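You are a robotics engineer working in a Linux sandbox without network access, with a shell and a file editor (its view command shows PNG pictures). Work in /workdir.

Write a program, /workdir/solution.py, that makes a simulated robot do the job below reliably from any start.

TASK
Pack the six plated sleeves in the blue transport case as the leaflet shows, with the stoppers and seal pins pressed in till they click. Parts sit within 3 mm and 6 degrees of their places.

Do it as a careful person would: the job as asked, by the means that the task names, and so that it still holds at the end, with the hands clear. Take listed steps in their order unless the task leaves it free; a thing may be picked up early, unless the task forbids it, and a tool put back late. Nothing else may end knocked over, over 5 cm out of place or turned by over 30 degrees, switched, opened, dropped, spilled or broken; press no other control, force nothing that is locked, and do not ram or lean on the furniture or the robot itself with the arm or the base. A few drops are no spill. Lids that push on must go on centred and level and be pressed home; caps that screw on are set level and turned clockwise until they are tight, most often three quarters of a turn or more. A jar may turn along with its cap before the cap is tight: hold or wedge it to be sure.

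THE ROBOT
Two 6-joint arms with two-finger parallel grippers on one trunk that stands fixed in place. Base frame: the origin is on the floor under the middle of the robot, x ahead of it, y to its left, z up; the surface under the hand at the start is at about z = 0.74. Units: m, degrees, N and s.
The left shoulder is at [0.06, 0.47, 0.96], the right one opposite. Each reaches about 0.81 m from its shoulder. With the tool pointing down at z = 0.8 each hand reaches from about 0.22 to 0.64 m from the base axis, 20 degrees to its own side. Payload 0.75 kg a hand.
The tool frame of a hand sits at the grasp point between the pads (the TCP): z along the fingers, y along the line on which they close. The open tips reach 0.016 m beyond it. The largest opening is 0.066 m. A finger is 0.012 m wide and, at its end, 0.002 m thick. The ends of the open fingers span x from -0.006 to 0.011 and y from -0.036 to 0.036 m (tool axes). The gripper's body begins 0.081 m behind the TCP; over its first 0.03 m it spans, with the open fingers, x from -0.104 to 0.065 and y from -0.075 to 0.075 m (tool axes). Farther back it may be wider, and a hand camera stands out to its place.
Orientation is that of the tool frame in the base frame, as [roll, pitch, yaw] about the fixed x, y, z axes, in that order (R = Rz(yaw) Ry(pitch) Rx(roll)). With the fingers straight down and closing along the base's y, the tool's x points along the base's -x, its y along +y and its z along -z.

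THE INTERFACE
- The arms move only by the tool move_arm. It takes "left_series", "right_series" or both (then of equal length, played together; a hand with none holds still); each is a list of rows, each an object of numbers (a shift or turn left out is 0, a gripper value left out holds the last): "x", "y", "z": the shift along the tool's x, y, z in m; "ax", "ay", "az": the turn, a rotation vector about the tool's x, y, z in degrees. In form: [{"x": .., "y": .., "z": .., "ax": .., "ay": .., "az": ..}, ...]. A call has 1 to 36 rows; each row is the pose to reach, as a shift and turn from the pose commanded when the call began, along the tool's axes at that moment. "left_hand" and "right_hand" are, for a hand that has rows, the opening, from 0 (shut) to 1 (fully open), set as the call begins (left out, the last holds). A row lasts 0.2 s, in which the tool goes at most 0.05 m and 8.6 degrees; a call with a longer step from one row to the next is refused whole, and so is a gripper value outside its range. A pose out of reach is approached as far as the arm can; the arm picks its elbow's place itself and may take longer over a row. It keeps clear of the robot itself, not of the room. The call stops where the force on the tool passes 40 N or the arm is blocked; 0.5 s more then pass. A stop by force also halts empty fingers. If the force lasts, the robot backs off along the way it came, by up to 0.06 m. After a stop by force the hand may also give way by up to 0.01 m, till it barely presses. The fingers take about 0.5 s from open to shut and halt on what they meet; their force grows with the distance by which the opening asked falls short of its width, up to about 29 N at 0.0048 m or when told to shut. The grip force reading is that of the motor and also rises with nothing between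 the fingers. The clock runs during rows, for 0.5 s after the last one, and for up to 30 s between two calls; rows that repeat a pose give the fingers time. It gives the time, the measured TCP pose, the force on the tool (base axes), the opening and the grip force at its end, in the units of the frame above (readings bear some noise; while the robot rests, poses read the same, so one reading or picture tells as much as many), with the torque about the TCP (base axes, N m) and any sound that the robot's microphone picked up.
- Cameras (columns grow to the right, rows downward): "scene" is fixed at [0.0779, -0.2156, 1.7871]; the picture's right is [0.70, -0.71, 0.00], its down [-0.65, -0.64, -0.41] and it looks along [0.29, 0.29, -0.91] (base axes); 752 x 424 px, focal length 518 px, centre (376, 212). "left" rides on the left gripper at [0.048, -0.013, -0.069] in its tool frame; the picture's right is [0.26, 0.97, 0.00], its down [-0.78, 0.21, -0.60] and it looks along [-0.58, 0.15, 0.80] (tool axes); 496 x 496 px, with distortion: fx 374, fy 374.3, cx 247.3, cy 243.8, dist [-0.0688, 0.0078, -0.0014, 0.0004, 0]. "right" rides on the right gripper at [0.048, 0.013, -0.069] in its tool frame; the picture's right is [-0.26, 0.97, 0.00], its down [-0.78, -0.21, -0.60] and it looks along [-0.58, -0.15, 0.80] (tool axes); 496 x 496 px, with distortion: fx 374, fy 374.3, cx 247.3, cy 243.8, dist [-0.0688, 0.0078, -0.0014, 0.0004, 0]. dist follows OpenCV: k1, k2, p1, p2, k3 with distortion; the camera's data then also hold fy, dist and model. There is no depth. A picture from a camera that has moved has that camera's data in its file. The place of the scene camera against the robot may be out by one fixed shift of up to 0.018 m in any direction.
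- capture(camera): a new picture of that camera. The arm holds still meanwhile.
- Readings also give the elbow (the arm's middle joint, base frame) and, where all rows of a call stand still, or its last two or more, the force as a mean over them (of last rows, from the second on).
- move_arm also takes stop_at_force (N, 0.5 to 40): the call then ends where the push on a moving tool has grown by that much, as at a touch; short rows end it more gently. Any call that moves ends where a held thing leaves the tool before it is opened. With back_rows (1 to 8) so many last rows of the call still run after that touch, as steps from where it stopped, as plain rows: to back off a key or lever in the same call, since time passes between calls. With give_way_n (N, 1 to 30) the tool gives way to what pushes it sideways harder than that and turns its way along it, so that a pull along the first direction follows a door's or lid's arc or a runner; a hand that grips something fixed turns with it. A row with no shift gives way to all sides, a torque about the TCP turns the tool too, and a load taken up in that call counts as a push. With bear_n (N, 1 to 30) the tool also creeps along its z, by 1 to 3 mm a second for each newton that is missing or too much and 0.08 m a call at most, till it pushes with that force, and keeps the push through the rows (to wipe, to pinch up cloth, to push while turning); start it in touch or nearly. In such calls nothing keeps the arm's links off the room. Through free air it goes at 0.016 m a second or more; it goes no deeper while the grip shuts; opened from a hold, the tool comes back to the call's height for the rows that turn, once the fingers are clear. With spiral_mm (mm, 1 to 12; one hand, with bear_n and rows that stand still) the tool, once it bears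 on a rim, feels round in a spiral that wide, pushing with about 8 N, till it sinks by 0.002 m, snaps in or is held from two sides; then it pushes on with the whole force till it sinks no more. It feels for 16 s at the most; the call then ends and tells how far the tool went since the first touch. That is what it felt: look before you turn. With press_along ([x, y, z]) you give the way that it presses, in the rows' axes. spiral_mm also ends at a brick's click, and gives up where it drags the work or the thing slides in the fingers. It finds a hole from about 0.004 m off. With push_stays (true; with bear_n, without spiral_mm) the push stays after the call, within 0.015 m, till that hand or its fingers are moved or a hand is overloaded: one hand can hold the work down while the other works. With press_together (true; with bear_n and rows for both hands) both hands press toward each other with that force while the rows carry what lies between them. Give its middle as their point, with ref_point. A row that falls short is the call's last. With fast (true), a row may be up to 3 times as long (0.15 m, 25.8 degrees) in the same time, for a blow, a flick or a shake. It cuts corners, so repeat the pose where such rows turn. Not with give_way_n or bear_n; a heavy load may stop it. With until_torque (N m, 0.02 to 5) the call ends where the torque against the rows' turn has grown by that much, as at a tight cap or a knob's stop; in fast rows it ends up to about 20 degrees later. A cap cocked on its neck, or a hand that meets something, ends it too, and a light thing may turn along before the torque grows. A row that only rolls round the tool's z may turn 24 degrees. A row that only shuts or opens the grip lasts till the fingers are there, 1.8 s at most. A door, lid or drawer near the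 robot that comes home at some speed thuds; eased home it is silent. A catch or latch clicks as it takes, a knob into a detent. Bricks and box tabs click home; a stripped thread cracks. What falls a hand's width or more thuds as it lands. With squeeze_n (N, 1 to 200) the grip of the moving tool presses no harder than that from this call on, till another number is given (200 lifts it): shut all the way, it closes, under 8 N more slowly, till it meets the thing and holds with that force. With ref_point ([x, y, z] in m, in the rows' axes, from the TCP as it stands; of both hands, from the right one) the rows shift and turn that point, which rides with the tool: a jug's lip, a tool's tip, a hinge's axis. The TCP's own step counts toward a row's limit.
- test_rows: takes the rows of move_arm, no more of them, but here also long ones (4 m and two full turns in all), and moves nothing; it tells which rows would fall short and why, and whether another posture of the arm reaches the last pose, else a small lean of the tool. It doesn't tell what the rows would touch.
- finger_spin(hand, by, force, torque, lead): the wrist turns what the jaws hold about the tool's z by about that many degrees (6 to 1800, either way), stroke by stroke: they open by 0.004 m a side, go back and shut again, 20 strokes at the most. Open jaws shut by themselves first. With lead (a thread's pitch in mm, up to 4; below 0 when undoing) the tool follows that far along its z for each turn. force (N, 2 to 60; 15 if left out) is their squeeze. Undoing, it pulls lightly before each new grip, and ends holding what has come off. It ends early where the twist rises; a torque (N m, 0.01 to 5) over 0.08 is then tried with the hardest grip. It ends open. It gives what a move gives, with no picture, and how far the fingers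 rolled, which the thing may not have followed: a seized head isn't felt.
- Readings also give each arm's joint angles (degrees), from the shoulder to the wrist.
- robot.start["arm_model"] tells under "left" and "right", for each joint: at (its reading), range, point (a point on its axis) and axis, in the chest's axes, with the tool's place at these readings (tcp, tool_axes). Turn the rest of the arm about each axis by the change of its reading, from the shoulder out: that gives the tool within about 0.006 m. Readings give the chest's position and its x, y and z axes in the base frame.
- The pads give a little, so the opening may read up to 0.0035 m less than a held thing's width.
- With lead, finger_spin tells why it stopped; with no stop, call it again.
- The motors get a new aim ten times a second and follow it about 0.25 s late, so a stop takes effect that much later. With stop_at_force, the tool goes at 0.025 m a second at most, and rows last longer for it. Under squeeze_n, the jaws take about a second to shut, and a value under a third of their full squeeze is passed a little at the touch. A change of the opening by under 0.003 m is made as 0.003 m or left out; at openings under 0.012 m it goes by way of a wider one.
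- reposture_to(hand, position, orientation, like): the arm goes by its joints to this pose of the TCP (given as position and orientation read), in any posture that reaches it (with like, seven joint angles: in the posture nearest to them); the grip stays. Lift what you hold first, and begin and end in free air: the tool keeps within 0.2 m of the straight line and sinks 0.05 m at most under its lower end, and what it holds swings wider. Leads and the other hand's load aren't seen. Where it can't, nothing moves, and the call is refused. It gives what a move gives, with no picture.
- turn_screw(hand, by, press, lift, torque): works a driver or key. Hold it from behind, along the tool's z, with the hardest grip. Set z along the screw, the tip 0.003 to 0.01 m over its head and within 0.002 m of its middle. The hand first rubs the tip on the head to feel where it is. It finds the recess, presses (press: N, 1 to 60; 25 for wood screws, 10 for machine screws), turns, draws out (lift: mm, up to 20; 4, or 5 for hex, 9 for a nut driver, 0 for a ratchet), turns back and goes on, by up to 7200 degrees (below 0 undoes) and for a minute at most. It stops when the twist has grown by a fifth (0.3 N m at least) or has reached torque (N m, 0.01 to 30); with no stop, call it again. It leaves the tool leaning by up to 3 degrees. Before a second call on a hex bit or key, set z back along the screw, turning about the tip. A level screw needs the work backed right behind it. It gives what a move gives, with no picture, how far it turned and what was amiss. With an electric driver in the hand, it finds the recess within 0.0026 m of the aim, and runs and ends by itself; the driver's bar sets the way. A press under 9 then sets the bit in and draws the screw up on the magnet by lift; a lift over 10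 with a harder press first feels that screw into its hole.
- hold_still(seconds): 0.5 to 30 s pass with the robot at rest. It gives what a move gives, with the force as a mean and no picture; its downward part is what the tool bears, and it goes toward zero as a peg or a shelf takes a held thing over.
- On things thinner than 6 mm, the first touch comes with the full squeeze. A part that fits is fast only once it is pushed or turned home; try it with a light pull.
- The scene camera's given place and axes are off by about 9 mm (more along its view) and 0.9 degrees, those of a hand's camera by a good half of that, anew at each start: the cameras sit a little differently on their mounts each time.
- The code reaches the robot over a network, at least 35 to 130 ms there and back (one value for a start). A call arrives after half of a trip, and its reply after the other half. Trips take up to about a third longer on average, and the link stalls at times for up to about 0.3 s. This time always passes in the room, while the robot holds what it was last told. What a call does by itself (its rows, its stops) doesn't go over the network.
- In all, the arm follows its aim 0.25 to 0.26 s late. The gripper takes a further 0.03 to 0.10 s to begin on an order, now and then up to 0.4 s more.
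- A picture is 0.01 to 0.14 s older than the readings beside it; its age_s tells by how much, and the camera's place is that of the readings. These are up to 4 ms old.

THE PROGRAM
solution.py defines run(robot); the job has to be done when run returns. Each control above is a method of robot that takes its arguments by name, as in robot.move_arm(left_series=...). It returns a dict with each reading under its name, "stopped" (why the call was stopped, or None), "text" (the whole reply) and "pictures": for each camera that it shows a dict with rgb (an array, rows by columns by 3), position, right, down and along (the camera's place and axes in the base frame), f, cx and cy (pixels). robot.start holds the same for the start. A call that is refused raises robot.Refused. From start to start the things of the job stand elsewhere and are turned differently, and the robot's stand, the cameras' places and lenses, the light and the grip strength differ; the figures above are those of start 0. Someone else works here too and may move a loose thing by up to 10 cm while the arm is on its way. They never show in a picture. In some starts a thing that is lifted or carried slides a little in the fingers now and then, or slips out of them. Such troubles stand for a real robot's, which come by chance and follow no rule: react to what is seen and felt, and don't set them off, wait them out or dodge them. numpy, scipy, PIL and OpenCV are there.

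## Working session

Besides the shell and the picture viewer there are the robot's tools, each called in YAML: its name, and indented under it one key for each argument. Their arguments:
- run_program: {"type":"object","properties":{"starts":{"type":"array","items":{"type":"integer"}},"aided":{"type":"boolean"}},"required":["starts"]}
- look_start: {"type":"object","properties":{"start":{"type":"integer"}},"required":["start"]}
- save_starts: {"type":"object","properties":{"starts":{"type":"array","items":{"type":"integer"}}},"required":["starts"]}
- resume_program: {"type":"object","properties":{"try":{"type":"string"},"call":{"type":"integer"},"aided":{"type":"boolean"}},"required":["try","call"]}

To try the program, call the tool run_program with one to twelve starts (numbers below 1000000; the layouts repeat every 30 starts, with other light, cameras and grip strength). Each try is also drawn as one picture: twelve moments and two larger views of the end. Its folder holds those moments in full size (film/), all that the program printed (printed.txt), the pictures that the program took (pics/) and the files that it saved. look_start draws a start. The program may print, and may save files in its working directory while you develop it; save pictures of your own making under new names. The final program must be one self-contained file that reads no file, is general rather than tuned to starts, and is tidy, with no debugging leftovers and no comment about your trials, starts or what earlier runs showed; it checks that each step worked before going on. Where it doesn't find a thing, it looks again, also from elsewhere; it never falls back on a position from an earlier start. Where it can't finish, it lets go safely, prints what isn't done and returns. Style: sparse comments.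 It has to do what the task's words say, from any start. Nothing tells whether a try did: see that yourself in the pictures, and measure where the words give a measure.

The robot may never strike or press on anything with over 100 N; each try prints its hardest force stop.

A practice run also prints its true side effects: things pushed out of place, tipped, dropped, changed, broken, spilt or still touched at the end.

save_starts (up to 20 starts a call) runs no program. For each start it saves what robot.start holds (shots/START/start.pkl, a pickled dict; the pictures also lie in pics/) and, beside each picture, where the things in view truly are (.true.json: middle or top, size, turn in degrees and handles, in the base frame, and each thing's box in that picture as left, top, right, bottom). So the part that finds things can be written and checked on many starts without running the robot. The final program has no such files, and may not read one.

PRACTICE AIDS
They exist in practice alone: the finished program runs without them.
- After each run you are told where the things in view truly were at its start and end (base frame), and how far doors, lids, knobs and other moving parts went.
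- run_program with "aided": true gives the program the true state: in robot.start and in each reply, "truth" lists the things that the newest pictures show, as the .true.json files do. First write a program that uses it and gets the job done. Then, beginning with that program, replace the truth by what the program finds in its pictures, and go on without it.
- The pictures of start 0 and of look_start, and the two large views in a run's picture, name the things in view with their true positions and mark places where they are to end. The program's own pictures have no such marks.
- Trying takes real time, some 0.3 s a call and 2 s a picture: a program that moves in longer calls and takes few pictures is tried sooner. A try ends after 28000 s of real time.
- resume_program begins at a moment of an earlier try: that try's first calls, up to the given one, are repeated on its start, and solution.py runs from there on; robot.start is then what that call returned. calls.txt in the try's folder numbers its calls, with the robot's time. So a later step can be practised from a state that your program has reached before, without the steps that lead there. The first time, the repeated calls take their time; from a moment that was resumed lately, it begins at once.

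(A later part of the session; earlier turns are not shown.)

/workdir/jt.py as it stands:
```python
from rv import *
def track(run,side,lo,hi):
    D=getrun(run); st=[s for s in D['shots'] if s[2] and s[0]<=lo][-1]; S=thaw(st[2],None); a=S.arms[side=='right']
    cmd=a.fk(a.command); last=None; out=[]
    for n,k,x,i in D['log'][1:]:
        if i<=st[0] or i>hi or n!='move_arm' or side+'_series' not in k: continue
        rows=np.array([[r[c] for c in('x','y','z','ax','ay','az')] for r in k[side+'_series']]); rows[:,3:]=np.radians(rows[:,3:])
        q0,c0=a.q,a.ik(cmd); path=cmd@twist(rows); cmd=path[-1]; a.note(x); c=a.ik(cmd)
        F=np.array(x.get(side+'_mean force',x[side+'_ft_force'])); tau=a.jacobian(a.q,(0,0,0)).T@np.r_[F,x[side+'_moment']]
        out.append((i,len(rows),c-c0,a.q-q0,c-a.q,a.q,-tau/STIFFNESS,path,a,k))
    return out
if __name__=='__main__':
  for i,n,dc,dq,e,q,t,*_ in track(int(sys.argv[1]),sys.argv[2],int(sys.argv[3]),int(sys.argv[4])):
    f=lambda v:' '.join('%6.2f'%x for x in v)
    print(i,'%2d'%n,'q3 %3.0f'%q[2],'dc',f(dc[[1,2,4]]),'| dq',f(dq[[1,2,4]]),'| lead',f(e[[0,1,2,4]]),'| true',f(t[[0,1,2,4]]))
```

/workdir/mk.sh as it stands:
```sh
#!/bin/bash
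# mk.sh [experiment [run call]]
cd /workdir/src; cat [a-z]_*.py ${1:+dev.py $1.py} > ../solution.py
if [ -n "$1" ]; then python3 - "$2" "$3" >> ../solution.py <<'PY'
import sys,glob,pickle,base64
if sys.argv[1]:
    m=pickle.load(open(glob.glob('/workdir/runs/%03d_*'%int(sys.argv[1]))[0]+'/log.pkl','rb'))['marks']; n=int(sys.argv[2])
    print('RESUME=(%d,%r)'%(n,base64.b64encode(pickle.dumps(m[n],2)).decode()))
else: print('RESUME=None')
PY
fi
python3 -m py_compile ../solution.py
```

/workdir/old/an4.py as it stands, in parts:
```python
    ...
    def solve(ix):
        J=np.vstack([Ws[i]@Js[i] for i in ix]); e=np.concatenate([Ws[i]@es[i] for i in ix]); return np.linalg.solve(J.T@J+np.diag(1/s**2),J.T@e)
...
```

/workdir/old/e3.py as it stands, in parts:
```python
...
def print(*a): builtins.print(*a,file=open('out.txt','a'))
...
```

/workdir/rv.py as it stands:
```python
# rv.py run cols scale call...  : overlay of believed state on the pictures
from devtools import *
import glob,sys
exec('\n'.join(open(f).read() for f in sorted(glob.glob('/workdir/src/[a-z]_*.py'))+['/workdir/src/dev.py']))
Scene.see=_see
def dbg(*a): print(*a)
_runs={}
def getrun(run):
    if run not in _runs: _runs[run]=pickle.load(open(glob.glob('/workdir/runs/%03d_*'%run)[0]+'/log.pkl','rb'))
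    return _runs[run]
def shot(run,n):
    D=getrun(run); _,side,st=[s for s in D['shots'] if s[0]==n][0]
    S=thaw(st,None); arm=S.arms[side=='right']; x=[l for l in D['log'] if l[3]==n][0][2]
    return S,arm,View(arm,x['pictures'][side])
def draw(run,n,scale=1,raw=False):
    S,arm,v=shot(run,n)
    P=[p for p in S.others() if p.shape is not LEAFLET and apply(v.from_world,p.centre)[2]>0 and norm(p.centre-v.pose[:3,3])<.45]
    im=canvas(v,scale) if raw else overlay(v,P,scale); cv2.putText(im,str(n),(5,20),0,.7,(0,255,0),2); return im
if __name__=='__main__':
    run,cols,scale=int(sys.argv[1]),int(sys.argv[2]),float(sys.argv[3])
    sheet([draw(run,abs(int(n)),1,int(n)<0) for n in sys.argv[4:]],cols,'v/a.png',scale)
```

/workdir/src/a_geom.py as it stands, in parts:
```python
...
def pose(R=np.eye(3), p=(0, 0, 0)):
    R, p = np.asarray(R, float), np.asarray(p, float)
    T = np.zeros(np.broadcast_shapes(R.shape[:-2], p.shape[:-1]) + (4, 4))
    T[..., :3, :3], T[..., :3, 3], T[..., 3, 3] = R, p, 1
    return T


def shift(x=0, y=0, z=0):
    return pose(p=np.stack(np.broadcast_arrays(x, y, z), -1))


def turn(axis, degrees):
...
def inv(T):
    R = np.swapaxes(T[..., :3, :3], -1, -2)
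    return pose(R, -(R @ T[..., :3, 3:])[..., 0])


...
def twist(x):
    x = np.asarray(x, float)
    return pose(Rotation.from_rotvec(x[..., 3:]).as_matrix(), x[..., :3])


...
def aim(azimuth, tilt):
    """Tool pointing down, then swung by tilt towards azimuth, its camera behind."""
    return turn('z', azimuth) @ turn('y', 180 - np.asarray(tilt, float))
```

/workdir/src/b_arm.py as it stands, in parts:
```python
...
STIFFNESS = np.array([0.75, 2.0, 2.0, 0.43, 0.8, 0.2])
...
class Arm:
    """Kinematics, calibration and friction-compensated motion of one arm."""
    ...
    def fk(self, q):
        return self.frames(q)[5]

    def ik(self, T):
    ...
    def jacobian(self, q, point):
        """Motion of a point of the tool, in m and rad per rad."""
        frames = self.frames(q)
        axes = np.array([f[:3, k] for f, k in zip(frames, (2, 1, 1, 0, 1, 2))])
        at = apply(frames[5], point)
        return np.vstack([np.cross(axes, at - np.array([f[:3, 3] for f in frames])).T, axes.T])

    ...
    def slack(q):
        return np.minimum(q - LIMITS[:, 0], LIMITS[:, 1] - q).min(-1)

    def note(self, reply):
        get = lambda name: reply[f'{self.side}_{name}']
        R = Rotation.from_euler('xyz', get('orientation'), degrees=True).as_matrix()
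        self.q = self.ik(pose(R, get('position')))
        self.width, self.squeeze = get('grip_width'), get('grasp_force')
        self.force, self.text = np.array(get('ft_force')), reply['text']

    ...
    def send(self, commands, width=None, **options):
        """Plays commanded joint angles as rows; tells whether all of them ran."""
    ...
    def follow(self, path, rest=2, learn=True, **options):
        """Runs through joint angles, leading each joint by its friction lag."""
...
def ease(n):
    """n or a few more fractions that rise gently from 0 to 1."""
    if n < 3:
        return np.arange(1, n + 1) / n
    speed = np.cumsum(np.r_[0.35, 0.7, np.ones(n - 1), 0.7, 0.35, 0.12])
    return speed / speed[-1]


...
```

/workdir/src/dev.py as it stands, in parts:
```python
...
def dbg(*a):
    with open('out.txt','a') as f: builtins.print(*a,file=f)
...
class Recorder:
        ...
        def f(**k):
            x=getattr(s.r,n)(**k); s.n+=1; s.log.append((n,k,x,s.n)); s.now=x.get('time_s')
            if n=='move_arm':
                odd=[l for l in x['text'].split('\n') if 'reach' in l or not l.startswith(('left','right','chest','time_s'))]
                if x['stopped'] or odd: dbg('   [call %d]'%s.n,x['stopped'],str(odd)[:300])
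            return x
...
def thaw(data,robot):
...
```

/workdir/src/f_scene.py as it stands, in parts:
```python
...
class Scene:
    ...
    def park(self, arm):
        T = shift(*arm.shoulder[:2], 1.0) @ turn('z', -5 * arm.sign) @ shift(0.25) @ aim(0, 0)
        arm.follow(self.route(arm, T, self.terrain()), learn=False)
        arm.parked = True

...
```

```bash
cd /workdir && cat > src/e11.py <<'EOF'
def main(S):
    A=S.arms[0]; f=lambda v:' '.join('%6.2f'%x for x in v)
    def go(tag,cmds):
        A.send(cmds); dbg('%-10s'%tag,f((A.q-base)[[0,1,2,4,5]]),' | lead',f((A.command-A.q)[[0,1,2,4]]))
    for q3 in (42,75):
        base=np.array([-20,48.,q3,0,130-48-q3+5,0]); A.follow([A.q+(base-A.q)*k for k in ease(20)],learn=False); dbg('q',A.q)
        c=base.copy(); W=np.array([0,0,0,0,0,1.])
        go('hold',[c]*4)
        for k in range(5): go('wig1.2',[c+1.2*W,c,c])
        for k in range(2): go('hold',[c]*4)
        for k in range(3): go('wig5',[c+5*W,c,c])
        for k in range(2): go('wig many',[c+1.2*W,c]*6+[c])
        for k in range(3): go('wig in',[c+1.2*W*(k%2==0)]*3)
        c=c+[0,-1.5,0,0,0,0]
        for k in range(4): go('j2-1.5 w',[c+1.2*W,c,c])
        for k in range(6):
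            c=c+[0,0,.3,0,0,0]; go('j3+.3 w',[c+1.2*W,c,c])
        for k in range(6):
            c=c+[0,0,-.3,0,0,0]; go('j3-.3 w',[c+1.2*W,c,c])
EOF
./mk.sh e11
```

```text
(no output)
```

run_program:
  starts: [0]

```text
start 0: the program ran to its end; ended at 96 s after 66 calls; force stops 0; side effects: none; picture: runs/015_start0/film.png
truly, at the start (base frame, m): transport case middle [0.47, 0.047, 0.76], turned -92.0 degrees; long divider middle [0.62, 0.336, 0.765], turned -99.0 degrees; short divider middle [0.551, 0.347, 0.765], turned -99.0 degrees; short divider middle [0.585, 0.341, 0.765], turned -99.0 degrees; plated sleeve middle [0.382, 0.3, 0.769], turned -156.0 degrees; plated sleeve middle [0.447, 0.339, 0.769], turned 55.0 degrees; plated sleeve middle [0.456, 0.237, 0.769], turned 55.0 degrees; plated sleeve middle [0.308, 0.28, 0.769], turned -2.0 degrees; plated sleeve middle [0.637, 0.192, 0.769], turned -14.0 degrees; plated sleeve middle [0.317, 0.364, 0.769], turned -62.0 degrees; clear hood middle [0.359, -0.275, 0.784], turned -105.0 degrees; green stopper middle [0.36, 0.178, 0.753], turned -108.0 degrees; green stopper middle [0.261, 0.119, 0.753], turned -68.0 degrees; green stopper middle [0.281, 0.058, 0.753], turned -131.0 degrees; green stopper middle [0.297, -0.08, 0.753], turned 102.0 degrees; green stopper middle [0.483, -0.173, 0.753], turned -141.0 degrees
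truly, at the end (base frame, m): transport case middle [0.47, 0.047, 0.76], turned -92.0 degrees; long divider middle [0.62, 0.336, 0.765], turned -99.0 degrees; short divider middle [0.551, 0.347, 0.765], turned -99.0 degrees; short divider middle [0.585, 0.341, 0.765], turned -99.0 degrees; plated sleeve middle [0.382, 0.3, 0.769], turned -156.0 degrees; plated sleeve middle [0.447, 0.339, 0.769], turned 55.0 degrees; plated sleeve middle [0.456, 0.237, 0.769], turned 55.0 degrees; plated sleeve middle [0.308, 0.28, 0.769], turned -2.0 degrees; plated sleeve middle [0.637, 0.192, 0.769], turned -13.0 degrees; plated sleeve middle [0.317, 0.364, 0.769], turned -62.0 degrees; clear hood middle [0.359, -0.275, 0.784], turned -105.0 degrees; green stopper middle [0.36, 0.178, 0.753], turned -108.0 degrees; green stopper middle [0.261, 0.119, 0.753], turned -68.0 degrees; green stopper middle [0.281, 0.058, 0.753], turned -131.0 degrees; green stopper middle [0.297, -0.08, 0.753], turned 102.0 degrees; green stopper middle [0.483, -0.173, 0.753], turned -141.0 degrees
```

```bash
cd /workdir && cat runs/015_start0/out.txt
```

```text
q [-19.95  49.3   40.36  -0.22  45.84   0.61]
hold         0.06   1.27  -0.92   0.55   0.13  | lead  -0.06  -1.27   0.92  -0.55
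wig1.2       0.05   1.18  -0.71   0.53   0.33  | lead  -0.05  -1.18   0.71  -0.53
wig1.2       0.06   1.23  -0.88   0.95   0.53  | lead  -0.06  -1.23   0.88  -0.95
wig1.2       0.04   1.33  -1.29   0.86  -0.24  | lead  -0.04  -1.33   1.29  -0.86
wig1.2       0.05   1.33  -1.49   1.26   0.65  | lead  -0.05  -1.33   1.49  -1.26
wig1.2       0.07   1.26  -1.22   0.85   0.36  | lead  -0.07  -1.26   1.22  -0.85
hold         0.06   1.23  -1.10   0.77   0.35  | lead  -0.06  -1.23   1.10  -0.77
hold         0.07   1.15  -0.90   0.65   0.36  | lead  -0.07  -1.15   0.90  -0.65
wig5         0.02   1.26  -1.49   0.93   0.40  | lead  -0.02  -1.26   1.49  -0.93
wig5         0.06   1.28  -1.51   1.33   0.08  | lead  -0.06  -1.28   1.51  -1.33
wig5         0.06   1.19  -1.30   1.31   0.23  | lead  -0.06  -1.19   1.30  -1.31
wig many     0.04   1.34  -0.83   0.59  -0.05  | lead  -0.04  -1.34   0.83  -0.59
wig many     0.03   1.25  -1.36   1.01   0.25  | lead  -0.03  -1.25   1.36  -1.01
wig in       0.05   1.29  -0.89   0.69   0.99  | lead  -0.05  -1.29   0.89  -0.69
wig in       0.01   1.29  -0.86   0.56   0.23  | lead  -0.01  -1.29   0.86  -0.56
wig in       0.02   1.30  -0.87   0.57   0.64  | lead  -0.02  -1.30   0.87  -0.57
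j2-1.5 w     0.02   1.28  -1.58   1.40   0.39  | lead  -0.02  -2.78   1.58  -1.40
j2-1.5 w    -0.00   1.08  -1.10   0.81   0.44  | lead   0.00  -2.58   1.10  -0.81
j2-1.5 w     0.00   1.12  -1.22   1.10  -0.19  | lead  -0.00  -2.62   1.22  -1.10
j2-1.5 w     0.01   0.97  -1.22   1.05   0.27  | lead  -0.01  -2.47   1.22  -1.05
j3+.3 w     -0.00   0.78  -0.34   0.46   0.43  | lead   0.00  -2.28   0.64  -0.46
j3+.3 w      0.01   0.74   0.08   0.39   0.34  | lead  -0.01  -2.24   0.52  -0.39
j3+.3 w      0.01   0.70  -0.30   1.20   0.24  | lead  -0.01  -2.20   1.20  -1.20
j3+.3 w      0.02   0.67   0.00   0.93   0.21  | lead  -0.02  -2.17   1.20  -0.93
j3+.3 w     -0.01   0.62   0.36   0.72   0.25  | lead   0.01  -2.12   1.14  -0.72
j3+.3 w      0.01   0.70   0.55   1.25   0.38  | lead  -0.01  -2.20   1.25  -1.25
j3-.3 w      0.01   0.60   0.75   0.65   0.43  | lead  -0.01  -2.10   0.75  -0.65
j3-.3 w      0.01   0.59   0.03   1.19   0.78  | lead  -0.01  -2.09   1.17  -1.19
j3-.3 w      0.03   0.55  -0.48   1.12   0.44  | lead  -0.03  -2.05   1.38  -1.12
j3-.3 w      0.01   0.49  -0.77   1.18   0.43  | lead  -0.01  -1.99   1.37  -1.18
j3-.3 w     -0.01   0.54  -1.14   1.10  -0.16  | lead   0.01  -2.04   1.44  -1.10
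j3-.3 w     -0.02   0.39  -1.96   1.46   0.43  | lead   0.02  -1.89   1.96  -1.46
q [-19.86  48.73  74.93  -0.27  12.34   0.23]
hold         0.13   0.71  -0.09   0.48  -0.07  | lead  -0.13  -0.71   0.09  -0.48
wig1.2       0.13   0.72  -0.21   0.79   0.29  | lead  -0.13  -0.72   0.21  -0.79
wig1.2       0.12   0.73  -0.25   0.83   0.27  | lead  -0.12  -0.73   0.25  -0.83
wig1.2       0.13   0.75  -0.28   0.33   1.04  | lead  -0.13  -0.75   0.28  -0.33
wig1.2       0.12   0.76  -0.31   0.56   0.89  | lead  -0.12  -0.76   0.31  -0.56
wig1.2       0.07   0.75  -0.30   0.75  -0.55  | lead  -0.07  -0.75   0.30  -0.75
hold         0.06   0.73  -0.23   0.59  -0.59  | lead  -0.06  -0.73   0.23  -0.59
hold         0.06   0.74  -0.27   0.63  -0.62  | lead  -0.06  -0.74   0.27  -0.63
wig5         0.10   0.75  -0.27   0.63   0.44  | lead  -0.10  -0.75   0.27  -0.63
wig5         0.10   0.74  -0.33   0.59   0.46  | lead  -0.10  -0.74   0.33  -0.59
wig5         0.08   0.71  -0.31   0.90  -0.27  | lead  -0.08  -0.71   0.31  -0.90
wig many     0.11   0.72  -0.28   0.56   0.55  | lead  -0.11  -0.72   0.28  -0.56
wig many     0.11   0.73  -0.33   0.60  -0.75  | lead  -0.11  -0.73   0.33  -0.60
wig in       0.07   0.74  -0.36   0.61  -0.37  | lead  -0.07  -0.74   0.36  -0.61
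wig in       0.10   0.77  -0.40   0.83  -0.58  | lead  -0.10  -0.77   0.40  -0.83
wig in       0.05   0.80  -0.49   0.47   0.49  | lead  -0.05  -0.80   0.49  -0.47
j2-1.5 w     0.08   0.60  -0.43   0.53   0.77  | lead  -0.08  -2.10   0.43  -0.53
j2-1.5 w     0.11   0.55  -0.44   0.69   0.99  | lead  -0.11  -2.05   0.44  -0.69
j2-1.5 w     0.06   0.47  -0.41   0.64  -0.68  | lead  -0.06  -1.97   0.41  -0.64
j2-1.5 w     0.08   0.48  -0.53   0.65  -0.09  | lead  -0.08  -1.98   0.53  -0.65
j3+.3 w      0.06   0.41  -0.48   0.97   0.68  | lead  -0.06  -1.91   0.78  -0.97
j3+.3 w      0.07   0.39  -0.05   0.76   0.89  | lead  -0.07  -1.89   0.65  -0.76
j3+.3 w      0.05   0.36   0.11   0.52   0.30  | lead  -0.05  -1.86   0.79  -0.52
j3+.3 w      0.10   0.31   0.23   0.76   1.58  | lead  -0.10  -1.81   0.97  -0.76
j3+.3 w      0.14   0.17   0.75   0.38   0.28  | lead  -0.14  -1.67   0.75  -0.38
j3+.3 w      0.21   0.08   1.06   0.66  -0.52  | lead  -0.21  -1.58   0.74  -0.66
j3-.3 w      0.22   0.06   1.06   0.88   0.06  | lead  -0.22  -1.56   0.44  -0.88
j3-.3 w      0.16   0.04   1.01   0.44   0.15  | lead  -0.16  -1.54   0.19  -0.44
j3-.3 w      0.08   0.03   0.59   0.88  -0.28  | lead  -0.08  -1.53   0.31  -0.88
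j3-.3 w      0.07  -0.01   0.52   0.79   0.82  | lead  -0.07  -1.49   0.08  -0.79
j3-.3 w      0.02  -0.03   0.11   0.81  -1.24  | lead  -0.02  -1.47   0.19  -0.81
j3-.3 w      0.05  -0.05  -0.45   0.59  -0.64  | lead  -0.05  -1.45   0.45  -0.59
end real 43
```

```bash
cd /workdir && cat > src/e11.py <<'EOF'
def main(S):
    A=S.arms[0]; f=lambda v:' '.join('%6.2f'%x for x in v)
    def go(tag,cmds):
        A.send(cmds); j=np.array(S.robot.log[-1][2]['left_joint angles'])[[0,1,3,4,5,6]]
        dbg('%-10s'%tag,f(A.q-A.command),' | read',f((j-A.command)[[1,2,4]]))
    for q3 in (45,):
        base=np.array([-20,50.,q3,0,55,0]); A.follow([A.q+(base-A.q)*k for k in ease(20)],learn=False); dbg('q',A.q)
        c=base.copy(); W=np.array([0,0,0,0,0,1.]); d=np.array([-1,-2.5,-2,1,2,2])
        for k in range(5): go('return',[c+d,c+d,c+d,c+d*.6,c+d*.3,c+d*.1,c,c])
        for k in range(5): go('return2',[c+d,c+d,c+d,c+d*.5,c,c])
        for k in range(4): go('hold',[c]*8)
        for k in range(5): go('wig+8',[c+1.2*W]+[c]*8)
        for k in range(5): go('wig.3',[c+.3*W]+[c]*2)
        for k in range(5): go('wig12',[c+12*W]+[c]*2)
        for k in range(8):
            c=c+[0,0,.3,0,0,0]; go('j3+.3',[c,c])
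        for k in range(6):
            c=c+[.1,0,0,0,0,0]; go('j1+.1',[c,c])
        for k in range(6):
            c=c+[0,0,0,0,0,3]; go('j6+3',[c,c])
EOF
./mk.sh e11
```

```text
(no output)
```

run_program:
  starts: [0]

```text
start 0: the program ran to its end; ended at 79 s after 50 calls; force stops 0; side effects: none; picture: runs/016_start0/film.png
truly, at the start (base frame, m): transport case middle [0.47, 0.047, 0.76], turned -92.0 degrees; long divider middle [0.62, 0.336, 0.765], turned -99.0 degrees; short divider middle [0.551, 0.347, 0.765], turned -99.0 degrees; short divider middle [0.585, 0.341, 0.765], turned -99.0 degrees; plated sleeve middle [0.382, 0.3, 0.769], turned -156.0 degrees; plated sleeve middle [0.447, 0.339, 0.769], turned 55.0 degrees; plated sleeve middle [0.456, 0.237, 0.769], turned 55.0 degrees; plated sleeve middle [0.308, 0.28, 0.769], turned -2.0 degrees; plated sleeve middle [0.637, 0.192, 0.769], turned -14.0 degrees; plated sleeve middle [0.317, 0.364, 0.769], turned -62.0 degrees; clear hood middle [0.359, -0.275, 0.784], turned -105.0 degrees; green stopper middle [0.36, 0.178, 0.753], turned -108.0 degrees; green stopper middle [0.261, 0.119, 0.753], turned -68.0 degrees; green stopper middle [0.281, 0.058, 0.753], turned -131.0 degrees; green stopper middle [0.297, -0.08, 0.753], turned 102.0 degrees; green stopper middle [0.483, -0.173, 0.753], turned -141.0 degrees
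truly, at the end (base frame, m): transport case middle [0.47, 0.047, 0.76], turned -92.0 degrees; long divider middle [0.62, 0.336, 0.765], turned -99.0 degrees; short divider middle [0.551, 0.347, 0.765], turned -99.0 degrees; short divider middle [0.585, 0.341, 0.765], turned -99.0 degrees; plated sleeve middle [0.382, 0.3, 0.769], turned -156.0 degrees; plated sleeve middle [0.447, 0.339, 0.769], turned 55.0 degrees; plated sleeve middle [0.456, 0.237, 0.769], turned 55.0 degrees; plated sleeve middle [0.308, 0.28, 0.769], turned -2.0 degrees; plated sleeve middle [0.637, 0.192, 0.769], turned -14.0 degrees; plated sleeve middle [0.317, 0.364, 0.769], turned -62.0 degrees; clear hood middle [0.359, -0.275, 0.784], turned -105.0 degrees; green stopper middle [0.36, 0.178, 0.753], turned -108.0 degrees; green stopper middle [0.261, 0.119, 0.753], turned -68.0 degrees; green stopper middle [0.281, 0.058, 0.753], turned -131.0 degrees; green stopper middle [0.297, -0.08, 0.753], turned 102.0 degrees; green stopper middle [0.483, -0.173, 0.753], turned -141.0 degrees
```

```bash
cd /workdir && cat runs/016_start0/out.txt
```

```text
q [-19.91  50.99  43.97  -0.29  55.44   0.77]
return      -0.22   0.57  -1.18   0.19   1.00   0.14  | read   0.60  -1.30   1.10
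return      -0.23   0.67  -1.30   0.32   0.92  -0.12  | read   0.80  -1.50   1.10
return      -0.25   0.45  -0.94   0.27   0.69  -0.02  | read   0.50  -1.00   0.80
return      -0.10   0.93  -1.15   0.00   0.92   0.17  | read   0.90  -1.20   1.00
return      -0.11   0.81  -1.36   0.25   0.85   0.19  | read   0.80  -1.40   0.90
return2      0.03   0.76  -1.13   0.17   0.67   0.37  | read   0.80  -1.20   0.80
return2     -0.11   1.04  -1.90   0.25   1.46   0.03  | read   1.10  -1.80   1.40
return2     -0.16   0.31  -0.28   0.46   0.18  -0.05  | read   0.30  -0.30   0.30
return2     -0.12   1.18  -2.00   0.02   1.23   0.14  | read   1.20  -2.10   1.30
return2     -0.13   0.57  -1.19   0.26   0.91  -0.00  | read   0.60  -1.20   0.90
hold        -0.11   0.50  -0.89   0.13   0.69   0.09  | read   0.60  -1.10   0.90
hold        -0.12   0.60  -0.96   0.14   0.76   0.08  | read   0.60  -1.10   0.90
hold        -0.10   0.73  -1.11   0.12   0.88   0.11  | read   0.70  -1.00   0.80
hold        -0.12   0.66  -0.87   0.13   0.72   0.08  | read   0.70  -1.00   0.80
wig+8       -0.10   0.78  -0.92  -0.05   1.04   0.29  | read   0.80  -1.10   1.10
wig+8       -0.08   1.03  -1.31  -0.07   0.98   0.15  | read   1.10  -1.40   1.10
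wig+8       -0.09   1.05  -1.11   0.24   0.65  -0.12  | read   1.10  -1.20   0.80
wig+8       -0.08   1.15  -1.28   0.29   1.04   0.12  | read   1.10  -1.20   1.00
wig+8       -0.09   1.14  -1.18   0.13   0.84   0.46  | read   1.10  -1.20   0.80
wig.3       -0.11   1.14  -1.15   0.19   0.81   0.32  | read   1.10  -1.10   0.80
wig.3       -0.09   1.06  -0.91   0.18   0.65   0.34  | read   1.10  -1.10   0.80
wig.3       -0.12   1.11  -0.87   0.20   0.66   0.31  | read   1.10  -1.00   0.80
wig.3       -0.11   1.17  -0.98   0.20   0.81   0.32  | read   1.10  -0.90   0.80
wig.3       -0.12   1.14  -0.91   0.20   0.76   0.31  | read   1.10  -0.90   0.80
wig12       -0.10   1.07  -0.86   0.01   0.68   0.35  | read   1.10  -1.00   0.80
wig12       -0.06   1.06  -1.14   0.16   0.98   0.03  | read   1.10  -1.30   1.10
wig12       -0.03   1.08  -1.23  -0.16   1.05   0.50  | read   1.20  -1.40   1.20
wig12       -0.08   1.17  -0.78   0.06   0.60   0.42  | read   1.20  -0.80   0.70
wig12       -0.08   1.11  -1.20  -0.06   0.89   0.49  | read   1.20  -1.30   1.00
j3+.3       -0.05   1.16  -1.42   0.04   0.86   0.28  | read   1.20  -1.50   1.00
j3+.3       -0.03   1.16  -0.63   0.03   0.18   0.31  | read   1.20  -0.80   0.40
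j3+.3       -0.05   1.24  -1.29   0.21   0.95  -0.25  | read   1.20  -1.20   0.90
j3+.3       -0.08   1.21  -1.31   0.22   0.80  -0.28  | read   1.20  -1.30   0.80
j3+.3       -0.05   1.22  -1.12   0.20   0.70  -0.25  | read   1.20  -1.10   0.70
j3+.3       -0.05   1.19  -1.33   0.21   0.73  -0.25  | read   1.20  -1.40   0.90
j3+.3       -0.05   1.21  -0.97   0.20   0.56  -0.25  | read   1.20  -1.00   0.60
j3+.3       -0.07   1.25  -0.77   0.21   0.63  -0.28  | read   1.20  -0.80   0.60
j1+.1       -0.18   1.22  -0.71   0.22   0.58  -0.28  | read   1.20  -0.70   0.60
j1+.1       -0.26   1.20  -0.54   0.21   0.54  -0.26  | read   1.20  -0.60   0.50
j1+.1       -0.13   1.15  -0.41   0.09   0.47   0.01  | read   1.20  -0.60   0.50
j1+.1       -0.22   1.13  -0.39   0.08   0.46   0.02  | read   1.20  -0.50   0.50
j1+.1       -0.28   1.16  -0.47   0.11   0.70  -0.05  | read   1.20  -0.60   0.80
j1+.1       -0.23   1.13  -0.67   0.14   0.94  -0.10  | read   1.20  -0.80   1.00
j6+3        -0.24   1.13  -0.63   0.18   0.87  -0.35  | read   1.20  -0.80   1.00
j6+3        -0.22   1.19  -0.75   0.28   0.79  -0.35  | read   1.20  -0.80   0.90
j6+3        -0.22   1.18  -0.65   0.29   0.51  -0.57  | read   1.20  -0.70   0.60
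j6+3        -0.20   1.14  -0.58   0.14   0.42  -0.42  | read   1.20  -0.70   0.60
j6+3        -0.20   1.14  -0.60   0.17   0.70  -0.41  | read   1.20  -0.80   0.90
j6+3        -0.20   1.20  -0.71   0.18   0.64  -0.51  | read   1.20  -0.80   0.70
end real 36
```

```bash
cd /workdir && cat > lagfit.py <<'EOF'
from jt import *
def data(run,side):
    D=getrun(run); R=types.SimpleNamespace(start=D['log'][0][2]); a=Arm(R,side); cmd=a.fk(a.command); out=[]; q00=a.q
    loads={}
    for n,s,st in D['shots']:
        if st: loads[n]=thaw(st,None).arms[side=='right'].load
    for n,k,x,i in D['log'][1:]:
        if n=='reposture_to' and k['hand']==side:
            cmd=pose(Rotation.from_euler('xyz',k['orientation'],degrees=True).as_matrix(),k['position']); a.note(x); out=[]
        if n!='move_arm' or side+'_series' not in k: continue
        if x['stopped']: break
        rows=np.array([[r[c] for c in('x','y','z','ax','ay','az')] for r in k[side+'_series']]); rows[:,3:]=np.radians(rows[:,3:])
        q0=a.q; path=a.ik(np.concatenate([cmd[None],cmd@twist(rows)])); cmd=cmd@twist(rows[-1]); a.note(x)
        way=np.zeros(6)
        for j in range(6):
            d=path[-1,j]-path[::-1,j]; big=np.flatnonzero(abs(d)>(2.5 if j in(1,5) else 1.5))
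            if len(big) and abs(a.q[j]-q0[j])>.5: way[j]=np.sign(d[big[0]])
        out.append((a.q,path[-1]-a.q,way,x[side+'_grasp_force']>10 and x[side+'_grip_width']>.03,len(rows)))
    return a,out,q00
def fit(run,side,useE=True):
    a,out,q00=data(run,side); A=[];b=[];J=[]
    for q,lead,way,load,n in out:
        Ji=np.linalg.inv(a.jacobian(q,(0,0,0))); p=a.fk(q)[:3,3]-a.fk(q00)[:3,3]; G=np.eye(6); G[:3,3:]=-np.cross(p,np.eye(3)).T
        M=np.degrees(Ji@G)*np.r_[[1e-3]*3,[np.radians(1)]*3]; pitch=np.sin(np.radians(np.cumsum(q[[1,2,4]])+[a.crank,0,0]))
        Jz=a.jacobian(q,(0,0,0))[2]/STIFFNESS
        for j in range(6):
            if way[j] and (j not in(3,5) or q[4]>30):
                r=np.zeros(24); r[:6]=M[j]*useE; r[6+j]=way[j]; r[12+j]=1 ; r[18]=Jz[j]*load; r[19]=Jz[j]
                if j==1: r[20]=pitch[0]; r[21]=pitch[1]
                if j==2: r[22]=pitch[1]
                if j==4: r[23]=pitch[2]
                A.append(r);b.append(lead[j]);J.append(j)
    A,b,J=map(np.array,(A,b,J)); x=np.linalg.solve(A.T@A/.04+np.diag(1/np.r_[[3]*3,[.5]*3,[1]*6,[.5]*6,3,3,[.5]*4]**2),A.T@b/.04); e=b-A@x
    print(run,side,len(out),'E',x[:6],'band',x[6:12],'centre',x[12:18],'load',x[18:20],'grav',x[20:]); print('   rms',np.array([e[J==j].std() for j in range(6)]))
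if __name__=='__main__':
  for side in('left','right'):
    fit(int(sys.argv[1]),side,False); fit(int(sys.argv[1]),side)
EOF
python3 lagfit.py 14
```

```text
14 left 222 E [0. 0. 0. 0. 0. 0.] band [ 0.15  0.61  0.2   0.05  0.02 -0.02] centre [-0.04  0.54 -0.89 -0.18 -0.49 -0.2 ] load [0.28 0.72] grav [-1.1  -0.79  1.7   0.22]
   rms [0.13 0.48 0.44 0.2  0.33 0.29]
14 left 222 E [-1.45  0.77 -5.34  0.24  0.52 -0.07] band [ 0.12  0.64  0.18  0.1   0.02 -0.02] centre [-0.03 -0.5   0.04 -0.03  0.06 -0.29] load [0.64 0.74] grav [-0.83  0.02 -0.33 -0.17]
   rms [0.12 0.4  0.32 0.12 0.28 0.17]
14 right 31 E [0. 0. 0. 0. 0. 0.] band [ 0.06  0.57 -0.07  0.22 -0.08  0.11] centre [ 0.05  0.29  0.03 -0.2  -0.42  0.06] load [ 0.  -0.2] grav [-1.65 -0.56  0.71 -0.48]
   rms [0.12 0.59 1.03 0.22 0.59 0.33]
14 right 31 E [-0.91 -1.69 -4.21 -0.65  0.19  0.08] band [0.06 0.62 0.4  0.13 0.11 0.09] centre [ 0.01 -0.05 -0.22  0.14 -0.06 -0.05] load [0.  0.8] grav [-1.03 -0.18 -0.02 -0.28]
   rms [0.11 0.43 0.24 0.13 0.17 0.22]
```

```bash
cd /workdir && cat > src/e11.py <<'EOF'
def main(S):
    rng=np.random.default_rng(0)
    for A in S.arms:
        T=shift(*A.shoulder[:2],1.0)@turn('z',-5*A.sign)@shift(.25)@aim(0,0); q=A.ik(T)
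        r=S.robot.reposture_to(hand=A.side,position=T[:3,3].tolist(),orientation=Rotation.from_matrix(T[:3,:3]).as_euler('xyz',degrees=True).tolist(),like=np.insert(q,2,0).tolist())
        A.note(r); A.command=q; A.parked=True; dbg(r['time_s'],r['stopped'],[l for l in r['text'].split('\n') if not l.startswith(('left','right','chest'))],q-A.q)
    for A in S.arms:
        for k in range(22):
            az=rng.uniform(-55,0)*A.sign; r=rng.uniform(.3,.6)
            T=shift(*A.shoulder[:2],rng.uniform(.87,.92))@turn('z',az)@shift(r)@aim(rng.uniform(-40,40),rng.uniform(0,20)+max(r-.45,0)*150)@turn('z',rng.uniform(-60,60))
            q=A.ik(T)
            if A.slack(q)<8 or T[0,3]>.58: continue
            A.follow([A.q+(q-A.q)*f for f in ease(int(abs(q-A.q).max()/5)+1)],learn=False)
            for j in range(2):
                q=q+rng.choice([-1,1],6)*[2,2.2,2.2,2,2,3]
                A.follow([A.q+(q-A.q)*f for f in ease(4)],learn=False)
        S.parts=[]; S.park(A)
EOF
./mk.sh e11
```

```text
(no output)
```

run_program:
  starts: [0,5]

```text
start 0: the program ran to its end; ended at 390 s after 124 calls; force stops 0; side effects: none; picture: runs/017_start0/film.png
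truly, at the start (base frame, m): transport case middle [0.47, 0.047, 0.76], turned -92.0 degrees; long divider middle [0.62, 0.336, 0.765], turned -99.0 degrees; short divider middle [0.551, 0.347, 0.765], turned -99.0 degrees; short divider middle [0.585, 0.341, 0.765], turned -99.0 degrees; plated sleeve middle [0.382, 0.3, 0.769], turned -156.0 degrees; plated sleeve middle [0.447, 0.339, 0.769], turned 55.0 degrees; plated sleeve middle [0.456, 0.237, 0.769], turned 55.0 degrees; plated sleeve middle [0.308, 0.28, 0.769], turned -2.0 degrees; plated sleeve middle [0.637, 0.192, 0.769], turned -14.0 degrees; plated sleeve middle [0.317, 0.364, 0.769], turned -62.0 degrees; clear hood middle [0.359, -0.275, 0.784], turned -105.0 degrees; green stopper middle [0.36, 0.178, 0.753], turned -108.0 degrees; green stopper middle [0.261, 0.119, 0.753], turned -68.0 degrees; green stopper middle [0.281, 0.058, 0.753], turned -131.0 degrees; green stopper middle [0.297, -0.08, 0.753], turned 102.0 degrees; green stopper middle [0.483, -0.173, 0.753], turned -141.0 degrees
truly, at the end (base frame, m): transport case middle [0.47, 0.047, 0.76], turned -92.0 degrees; long divider middle [0.62, 0.336, 0.765], turned -99.0 degrees; short divider middle [0.551, 0.347, 0.765], turned -99.0 degrees; short divider middle [0.585, 0.341, 0.765], turned -99.0 degrees; plated sleeve middle [0.382, 0.3, 0.769], turned -156.0 degrees; plated sleeve middle [0.447, 0.339, 0.769], turned 55.0 degrees; plated sleeve middle [0.456, 0.237, 0.769], turned 55.0 degrees; plated sleeve middle [0.301, 0.19, 0.769], turned -1.0 degrees; plated sleeve middle [0.637, 0.192, 0.769], turned -14.0 degrees; plated sleeve middle [0.317, 0.364, 0.769], turned -62.0 degrees; clear hood middle [0.359, -0.275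, 0.784], turned -105.0 degrees; green stopper middle [0.36, 0.178, 0.753], turned -108.0 degrees; green stopper middle [0.261, 0.119, 0.753], turned -68.0 degrees; green stopper middle [0.281, 0.058, 0.753], turned -131.0 degrees; green stopper middle [0.297, -0.08, 0.753], turned 102.0 degrees; green stopper middle [0.483, -0.173, 0.753], turned -141.0 degrees

start 5: the program ran to its end; ended at 390 s after 124 calls; force stops 0; side effects: none; picture: runs/017_start5/film.png
truly, at the start (base frame, m): transport case middle [0.545, 0.001, 0.76], turned 88.0 degrees; long divider middle [0.582, 0.306, 0.765], turned -96.0 degrees; short divider middle [0.513, 0.313, 0.765], turned -96.0 degrees; short divider middle [0.548, 0.309, 0.765], turned -96.0 degrees; plated sleeve middle [0.407, 0.173, 0.769], turned -162.0 degrees; plated sleeve middle [0.566, 0.447, 0.769], turned 8.0 degrees; plated sleeve middle [0.307, 0.354, 0.769], turned 99.0 degrees; plated sleeve middle [0.608, 0.168, 0.769], turned 10.0 degrees; plated sleeve middle [0.474, 0.164, 0.769], turned 74.0 degrees; plated sleeve middle [0.29, 0.165, 0.769], turned 174.0 degrees; clear hood middle [0.57, -0.24, 0.784], turned -90.0 degrees; green stopper middle [0.352, -0.206, 0.753], turned 113.0 degrees; green stopper middle [0.293, -0.187, 0.753], turned -22.0 degrees; green stopper middle [0.388, -0.062, 0.753], turned -80.0 degrees; green stopper middle [0.486, -0.338, 0.753], turned 96.0 degrees; green stopper middle [0.31, -0.3, 0.753], turned -116.0 degrees
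truly, at the end (base frame, m): transport case middle [0.545, 0.001, 0.76], turned 88.0 degrees; long divider middle [0.582, 0.306, 0.765], turned -96.0 degrees; short divider middle [0.513, 0.313, 0.765], turned -96.0 degrees; short divider middle [0.548, 0.309, 0.765], turned -96.0 degrees; plated sleeve middle [0.407, 0.173, 0.769], turned -162.0 degrees; plated sleeve middle [0.566, 0.447, 0.769], turned 8.0 degrees; plated sleeve middle [0.307, 0.354, 0.769], turned 99.0 degrees; plated sleeve middle [0.608, 0.168, 0.769], turned 10.0 degrees; plated sleeve middle [0.474, 0.164, 0.769], turned 74.0 degrees; plated sleeve middle [0.29, 0.165, 0.769], turned 174.0 degrees; clear hood middle [0.57, -0.24, 0.784], turned -90.0 degrees; green stopper middle [0.352, -0.206, 0.753], turned 113.0 degrees; green stopper middle [0.293, -0.187, 0.753], turned -22.0 degrees; green stopper middle [0.388, -0.062, 0.753], turned -80.0 degrees; green stopper middle [0.486, -0.338, 0.753], turned 96.0 degrees; green stopper middle [0.31, -0.3, 0.753], turned -116.0 degrees
```

```bash
cd /workdir && cat runs/017_start0/out.txt; python3 lagfit.py 17; python3 lagfit.py 18
```

```text
1.6 None ['time_s: 1.6'] [ 0.23 -0.98  0.15 -0.09 -0.27  0.45]
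3.3 None ['time_s: 3.3'] [-0.08 -1.03  0.12 -0.01 -0.19 -0.47]
end real 166
17 left 64 E [0. 0. 0. 0. 0. 0.] band [0.12 0.68 0.26 0.03 0.05 0.  ] centre [ 0.01 -0.31 -0.16 -0.03 -0.06 -0.2 ] load [0.   1.06] grav [-1.15  0.09 -0.07  0.22]
   rms [0.08 0.15 0.11 0.16 0.15 0.26]
17 left 64 E [-0.06 -0.09  1.05 -0.05 -0.01  0.04] band [0.12 0.68 0.26 0.03 0.05 0.  ] centre [ 0.01 -0.14 -0.22  0.01 -0.21 -0.17] load [0.   1.41] grav [-1.12  0.08  0.15  0.33]
   rms [0.08 0.15 0.11 0.16 0.14 0.25]
17 right 58 E [0. 0. 0. 0. 0. 0.] band [0.08 0.67 0.35 0.04 0.04 0.03] centre [-0.02 -0.2  -0.15  0.02 -0.06 -0.18] load [0.   2.17] grav [-0.44 -0.06  0.07  0.31]
   rms [0.08 0.12 0.15 0.18 0.14 0.25]
17 right 58 E [ 0.2  -0.03 -2.67 -0.11 -0.04  0.01] band [0.08 0.66 0.36 0.03 0.04 0.03] centre [-0.03 -0.52 -0.2   0.17  0.29 -0.27] load [0.   1.32] grav [-0.56 -0.11 -0.15  0.03]
   rms [0.08 0.12 0.14 0.17 0.14 0.23]Traceback (most recent call last):
  File "/workdir/lagfit.py", line 37, in <module>
    fit(int(sys.argv[1]),side,False); fit(int(sys.argv[1]),side)
    ~~~^^^^^^^^^^^^^^^^^^^^^^^^^^^^^
  File "/workdir/lagfit.py", line 21, in fit
    a,out,q00=data(run,side); A=[];b=[];J=[]
              ~~~~^^^^^^^^^^
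  File "/workdir/lagfit.py", line 3, in data
    D=getrun(run); R=types.SimpleNamespace(start=D['log'][0][2]); a=Arm(R,side); cmd=a.fk(a.command); out=[]; q00=a.q
  File "/workdir/rv.py", line 9, in getrun
    if run not in _runs: _runs[run]=pickle.load(open(glob.glob('/workdir/runs/%03d_*'%run)[0]+'/log.pkl','rb'))
                                                     ~~~~~~~~~~~~~~~~~~~~~~~~~~~~~~~~~~~~~^^^
IndexError: list index out of range
```

```bash
cd /workdir && python3 - <<'EOF'
p='rv.py'; s=open(p).read()
s=s.replace("""glob.glob('/workdir/runs/%03d_*'%run)[0]""","rundir(run)").replace("def getrun(run):","""def rundir(run):
    a,*b=str(run).split('_'); return glob.glob('/workdir/runs/%03d_*%s'%(int(a),'start'+b[0] if b else ''))[0]
def getrun(run):""").replace("run,cols,scale=int(sys.argv[1])","run,cols,scale=sys.argv[1]")
open(p,'w').write(s)
p='mk.sh'; s=open(p).read()
s=s.replace("""    m=pickle.load(open(glob.glob('/workdir/runs/%03d_*'%int(sys.argv[1]))[0]""","""    a,*b=sys.argv[1].split('_')
    m=pickle.load(open(glob.glob('/workdir/runs/%03d_*%s'%(int(a),'start'+b[0] if b else ''))[0]""")
open(p,'w').write(s)
EOF
cat > t13.py <<'EOF'
from lagfit import *
for run in('17_0','17_5'):
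  for side in('left','right'):
    a,out,_=data(run,side); q,lead,way=[np.array([o[k] for o in out]) for k in range(3)]
    s=np.sin(np.radians(q[:,1]+a.crank))-.85
    res=[]
    for j in range(6):
        m=way[:,j]!=0; A=np.c_[np.ones(m.sum()),way[m,j],s[m]]; x=np.linalg.lstsq(A,lead[m,j],rcond=None)[0]; res.append(np.r_[x,(lead[m,j]-A@x).std()])
    print(run,side); print(np.array(res).T)
EOF
python3 t13.py; ls -la --time-style=full-iso runs/017*/log.pkl runs/016*/log.pkl
```

```text
17_0 left
[[ 0.03 -1.57 -0.4  -0.04 -0.08 -0.1 ]
 [ 0.12  0.69  0.27  0.05  0.05  0.  ]
 [ 0.05 -1.49 -0.03 -0.02 -0.03  0.25]
 [ 0.08  0.15  0.11  0.17  0.15  0.25]]
17_0 right
[[-0.03 -1.31 -0.51 -0.08 -0.05 -0.14]
 [ 0.08  0.67  0.35  0.09  0.06  0.03]
 [-0.03 -0.94 -0.23 -0.19  0.15  0.11]
 [ 0.08  0.12  0.14  0.21  0.14  0.25]]
17_5 left
[[-0.04 -1.46 -0.46  0.07 -0.03 -0.21]
 [ 0.14  0.72  0.27  0.1   0.06 -0.01]
 [-0.07 -1.19 -0.09  0.21 -0.09 -0.05]
 [ 0.07  0.14  0.14  0.14  0.17  0.22]]
17_5 right
[[-0.01 -1.39 -0.41 -0.07 -0.2  -0.04]
 [ 0.12  0.67  0.25  0.07  0.12  0.01]
 [ 0.02 -1.26 -0.03 -0.17 -0.17  0.37]
 [ 0.06  0.14  0.16  0.16  0.19  0.23]]
-rw-r--r-- 1 agent agent 2553471 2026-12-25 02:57:41.362653632 +0000 runs/016_start0/log.pkl
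-rw-r--r-- 1 agent agent 2806023 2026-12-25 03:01:52.688704314 +0000 runs/017_start0/log.pkl
-rw-r--r-- 1 agent agent 2805686 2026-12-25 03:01:54.261699428 +0000 runs/017_start5/log.pkl
```

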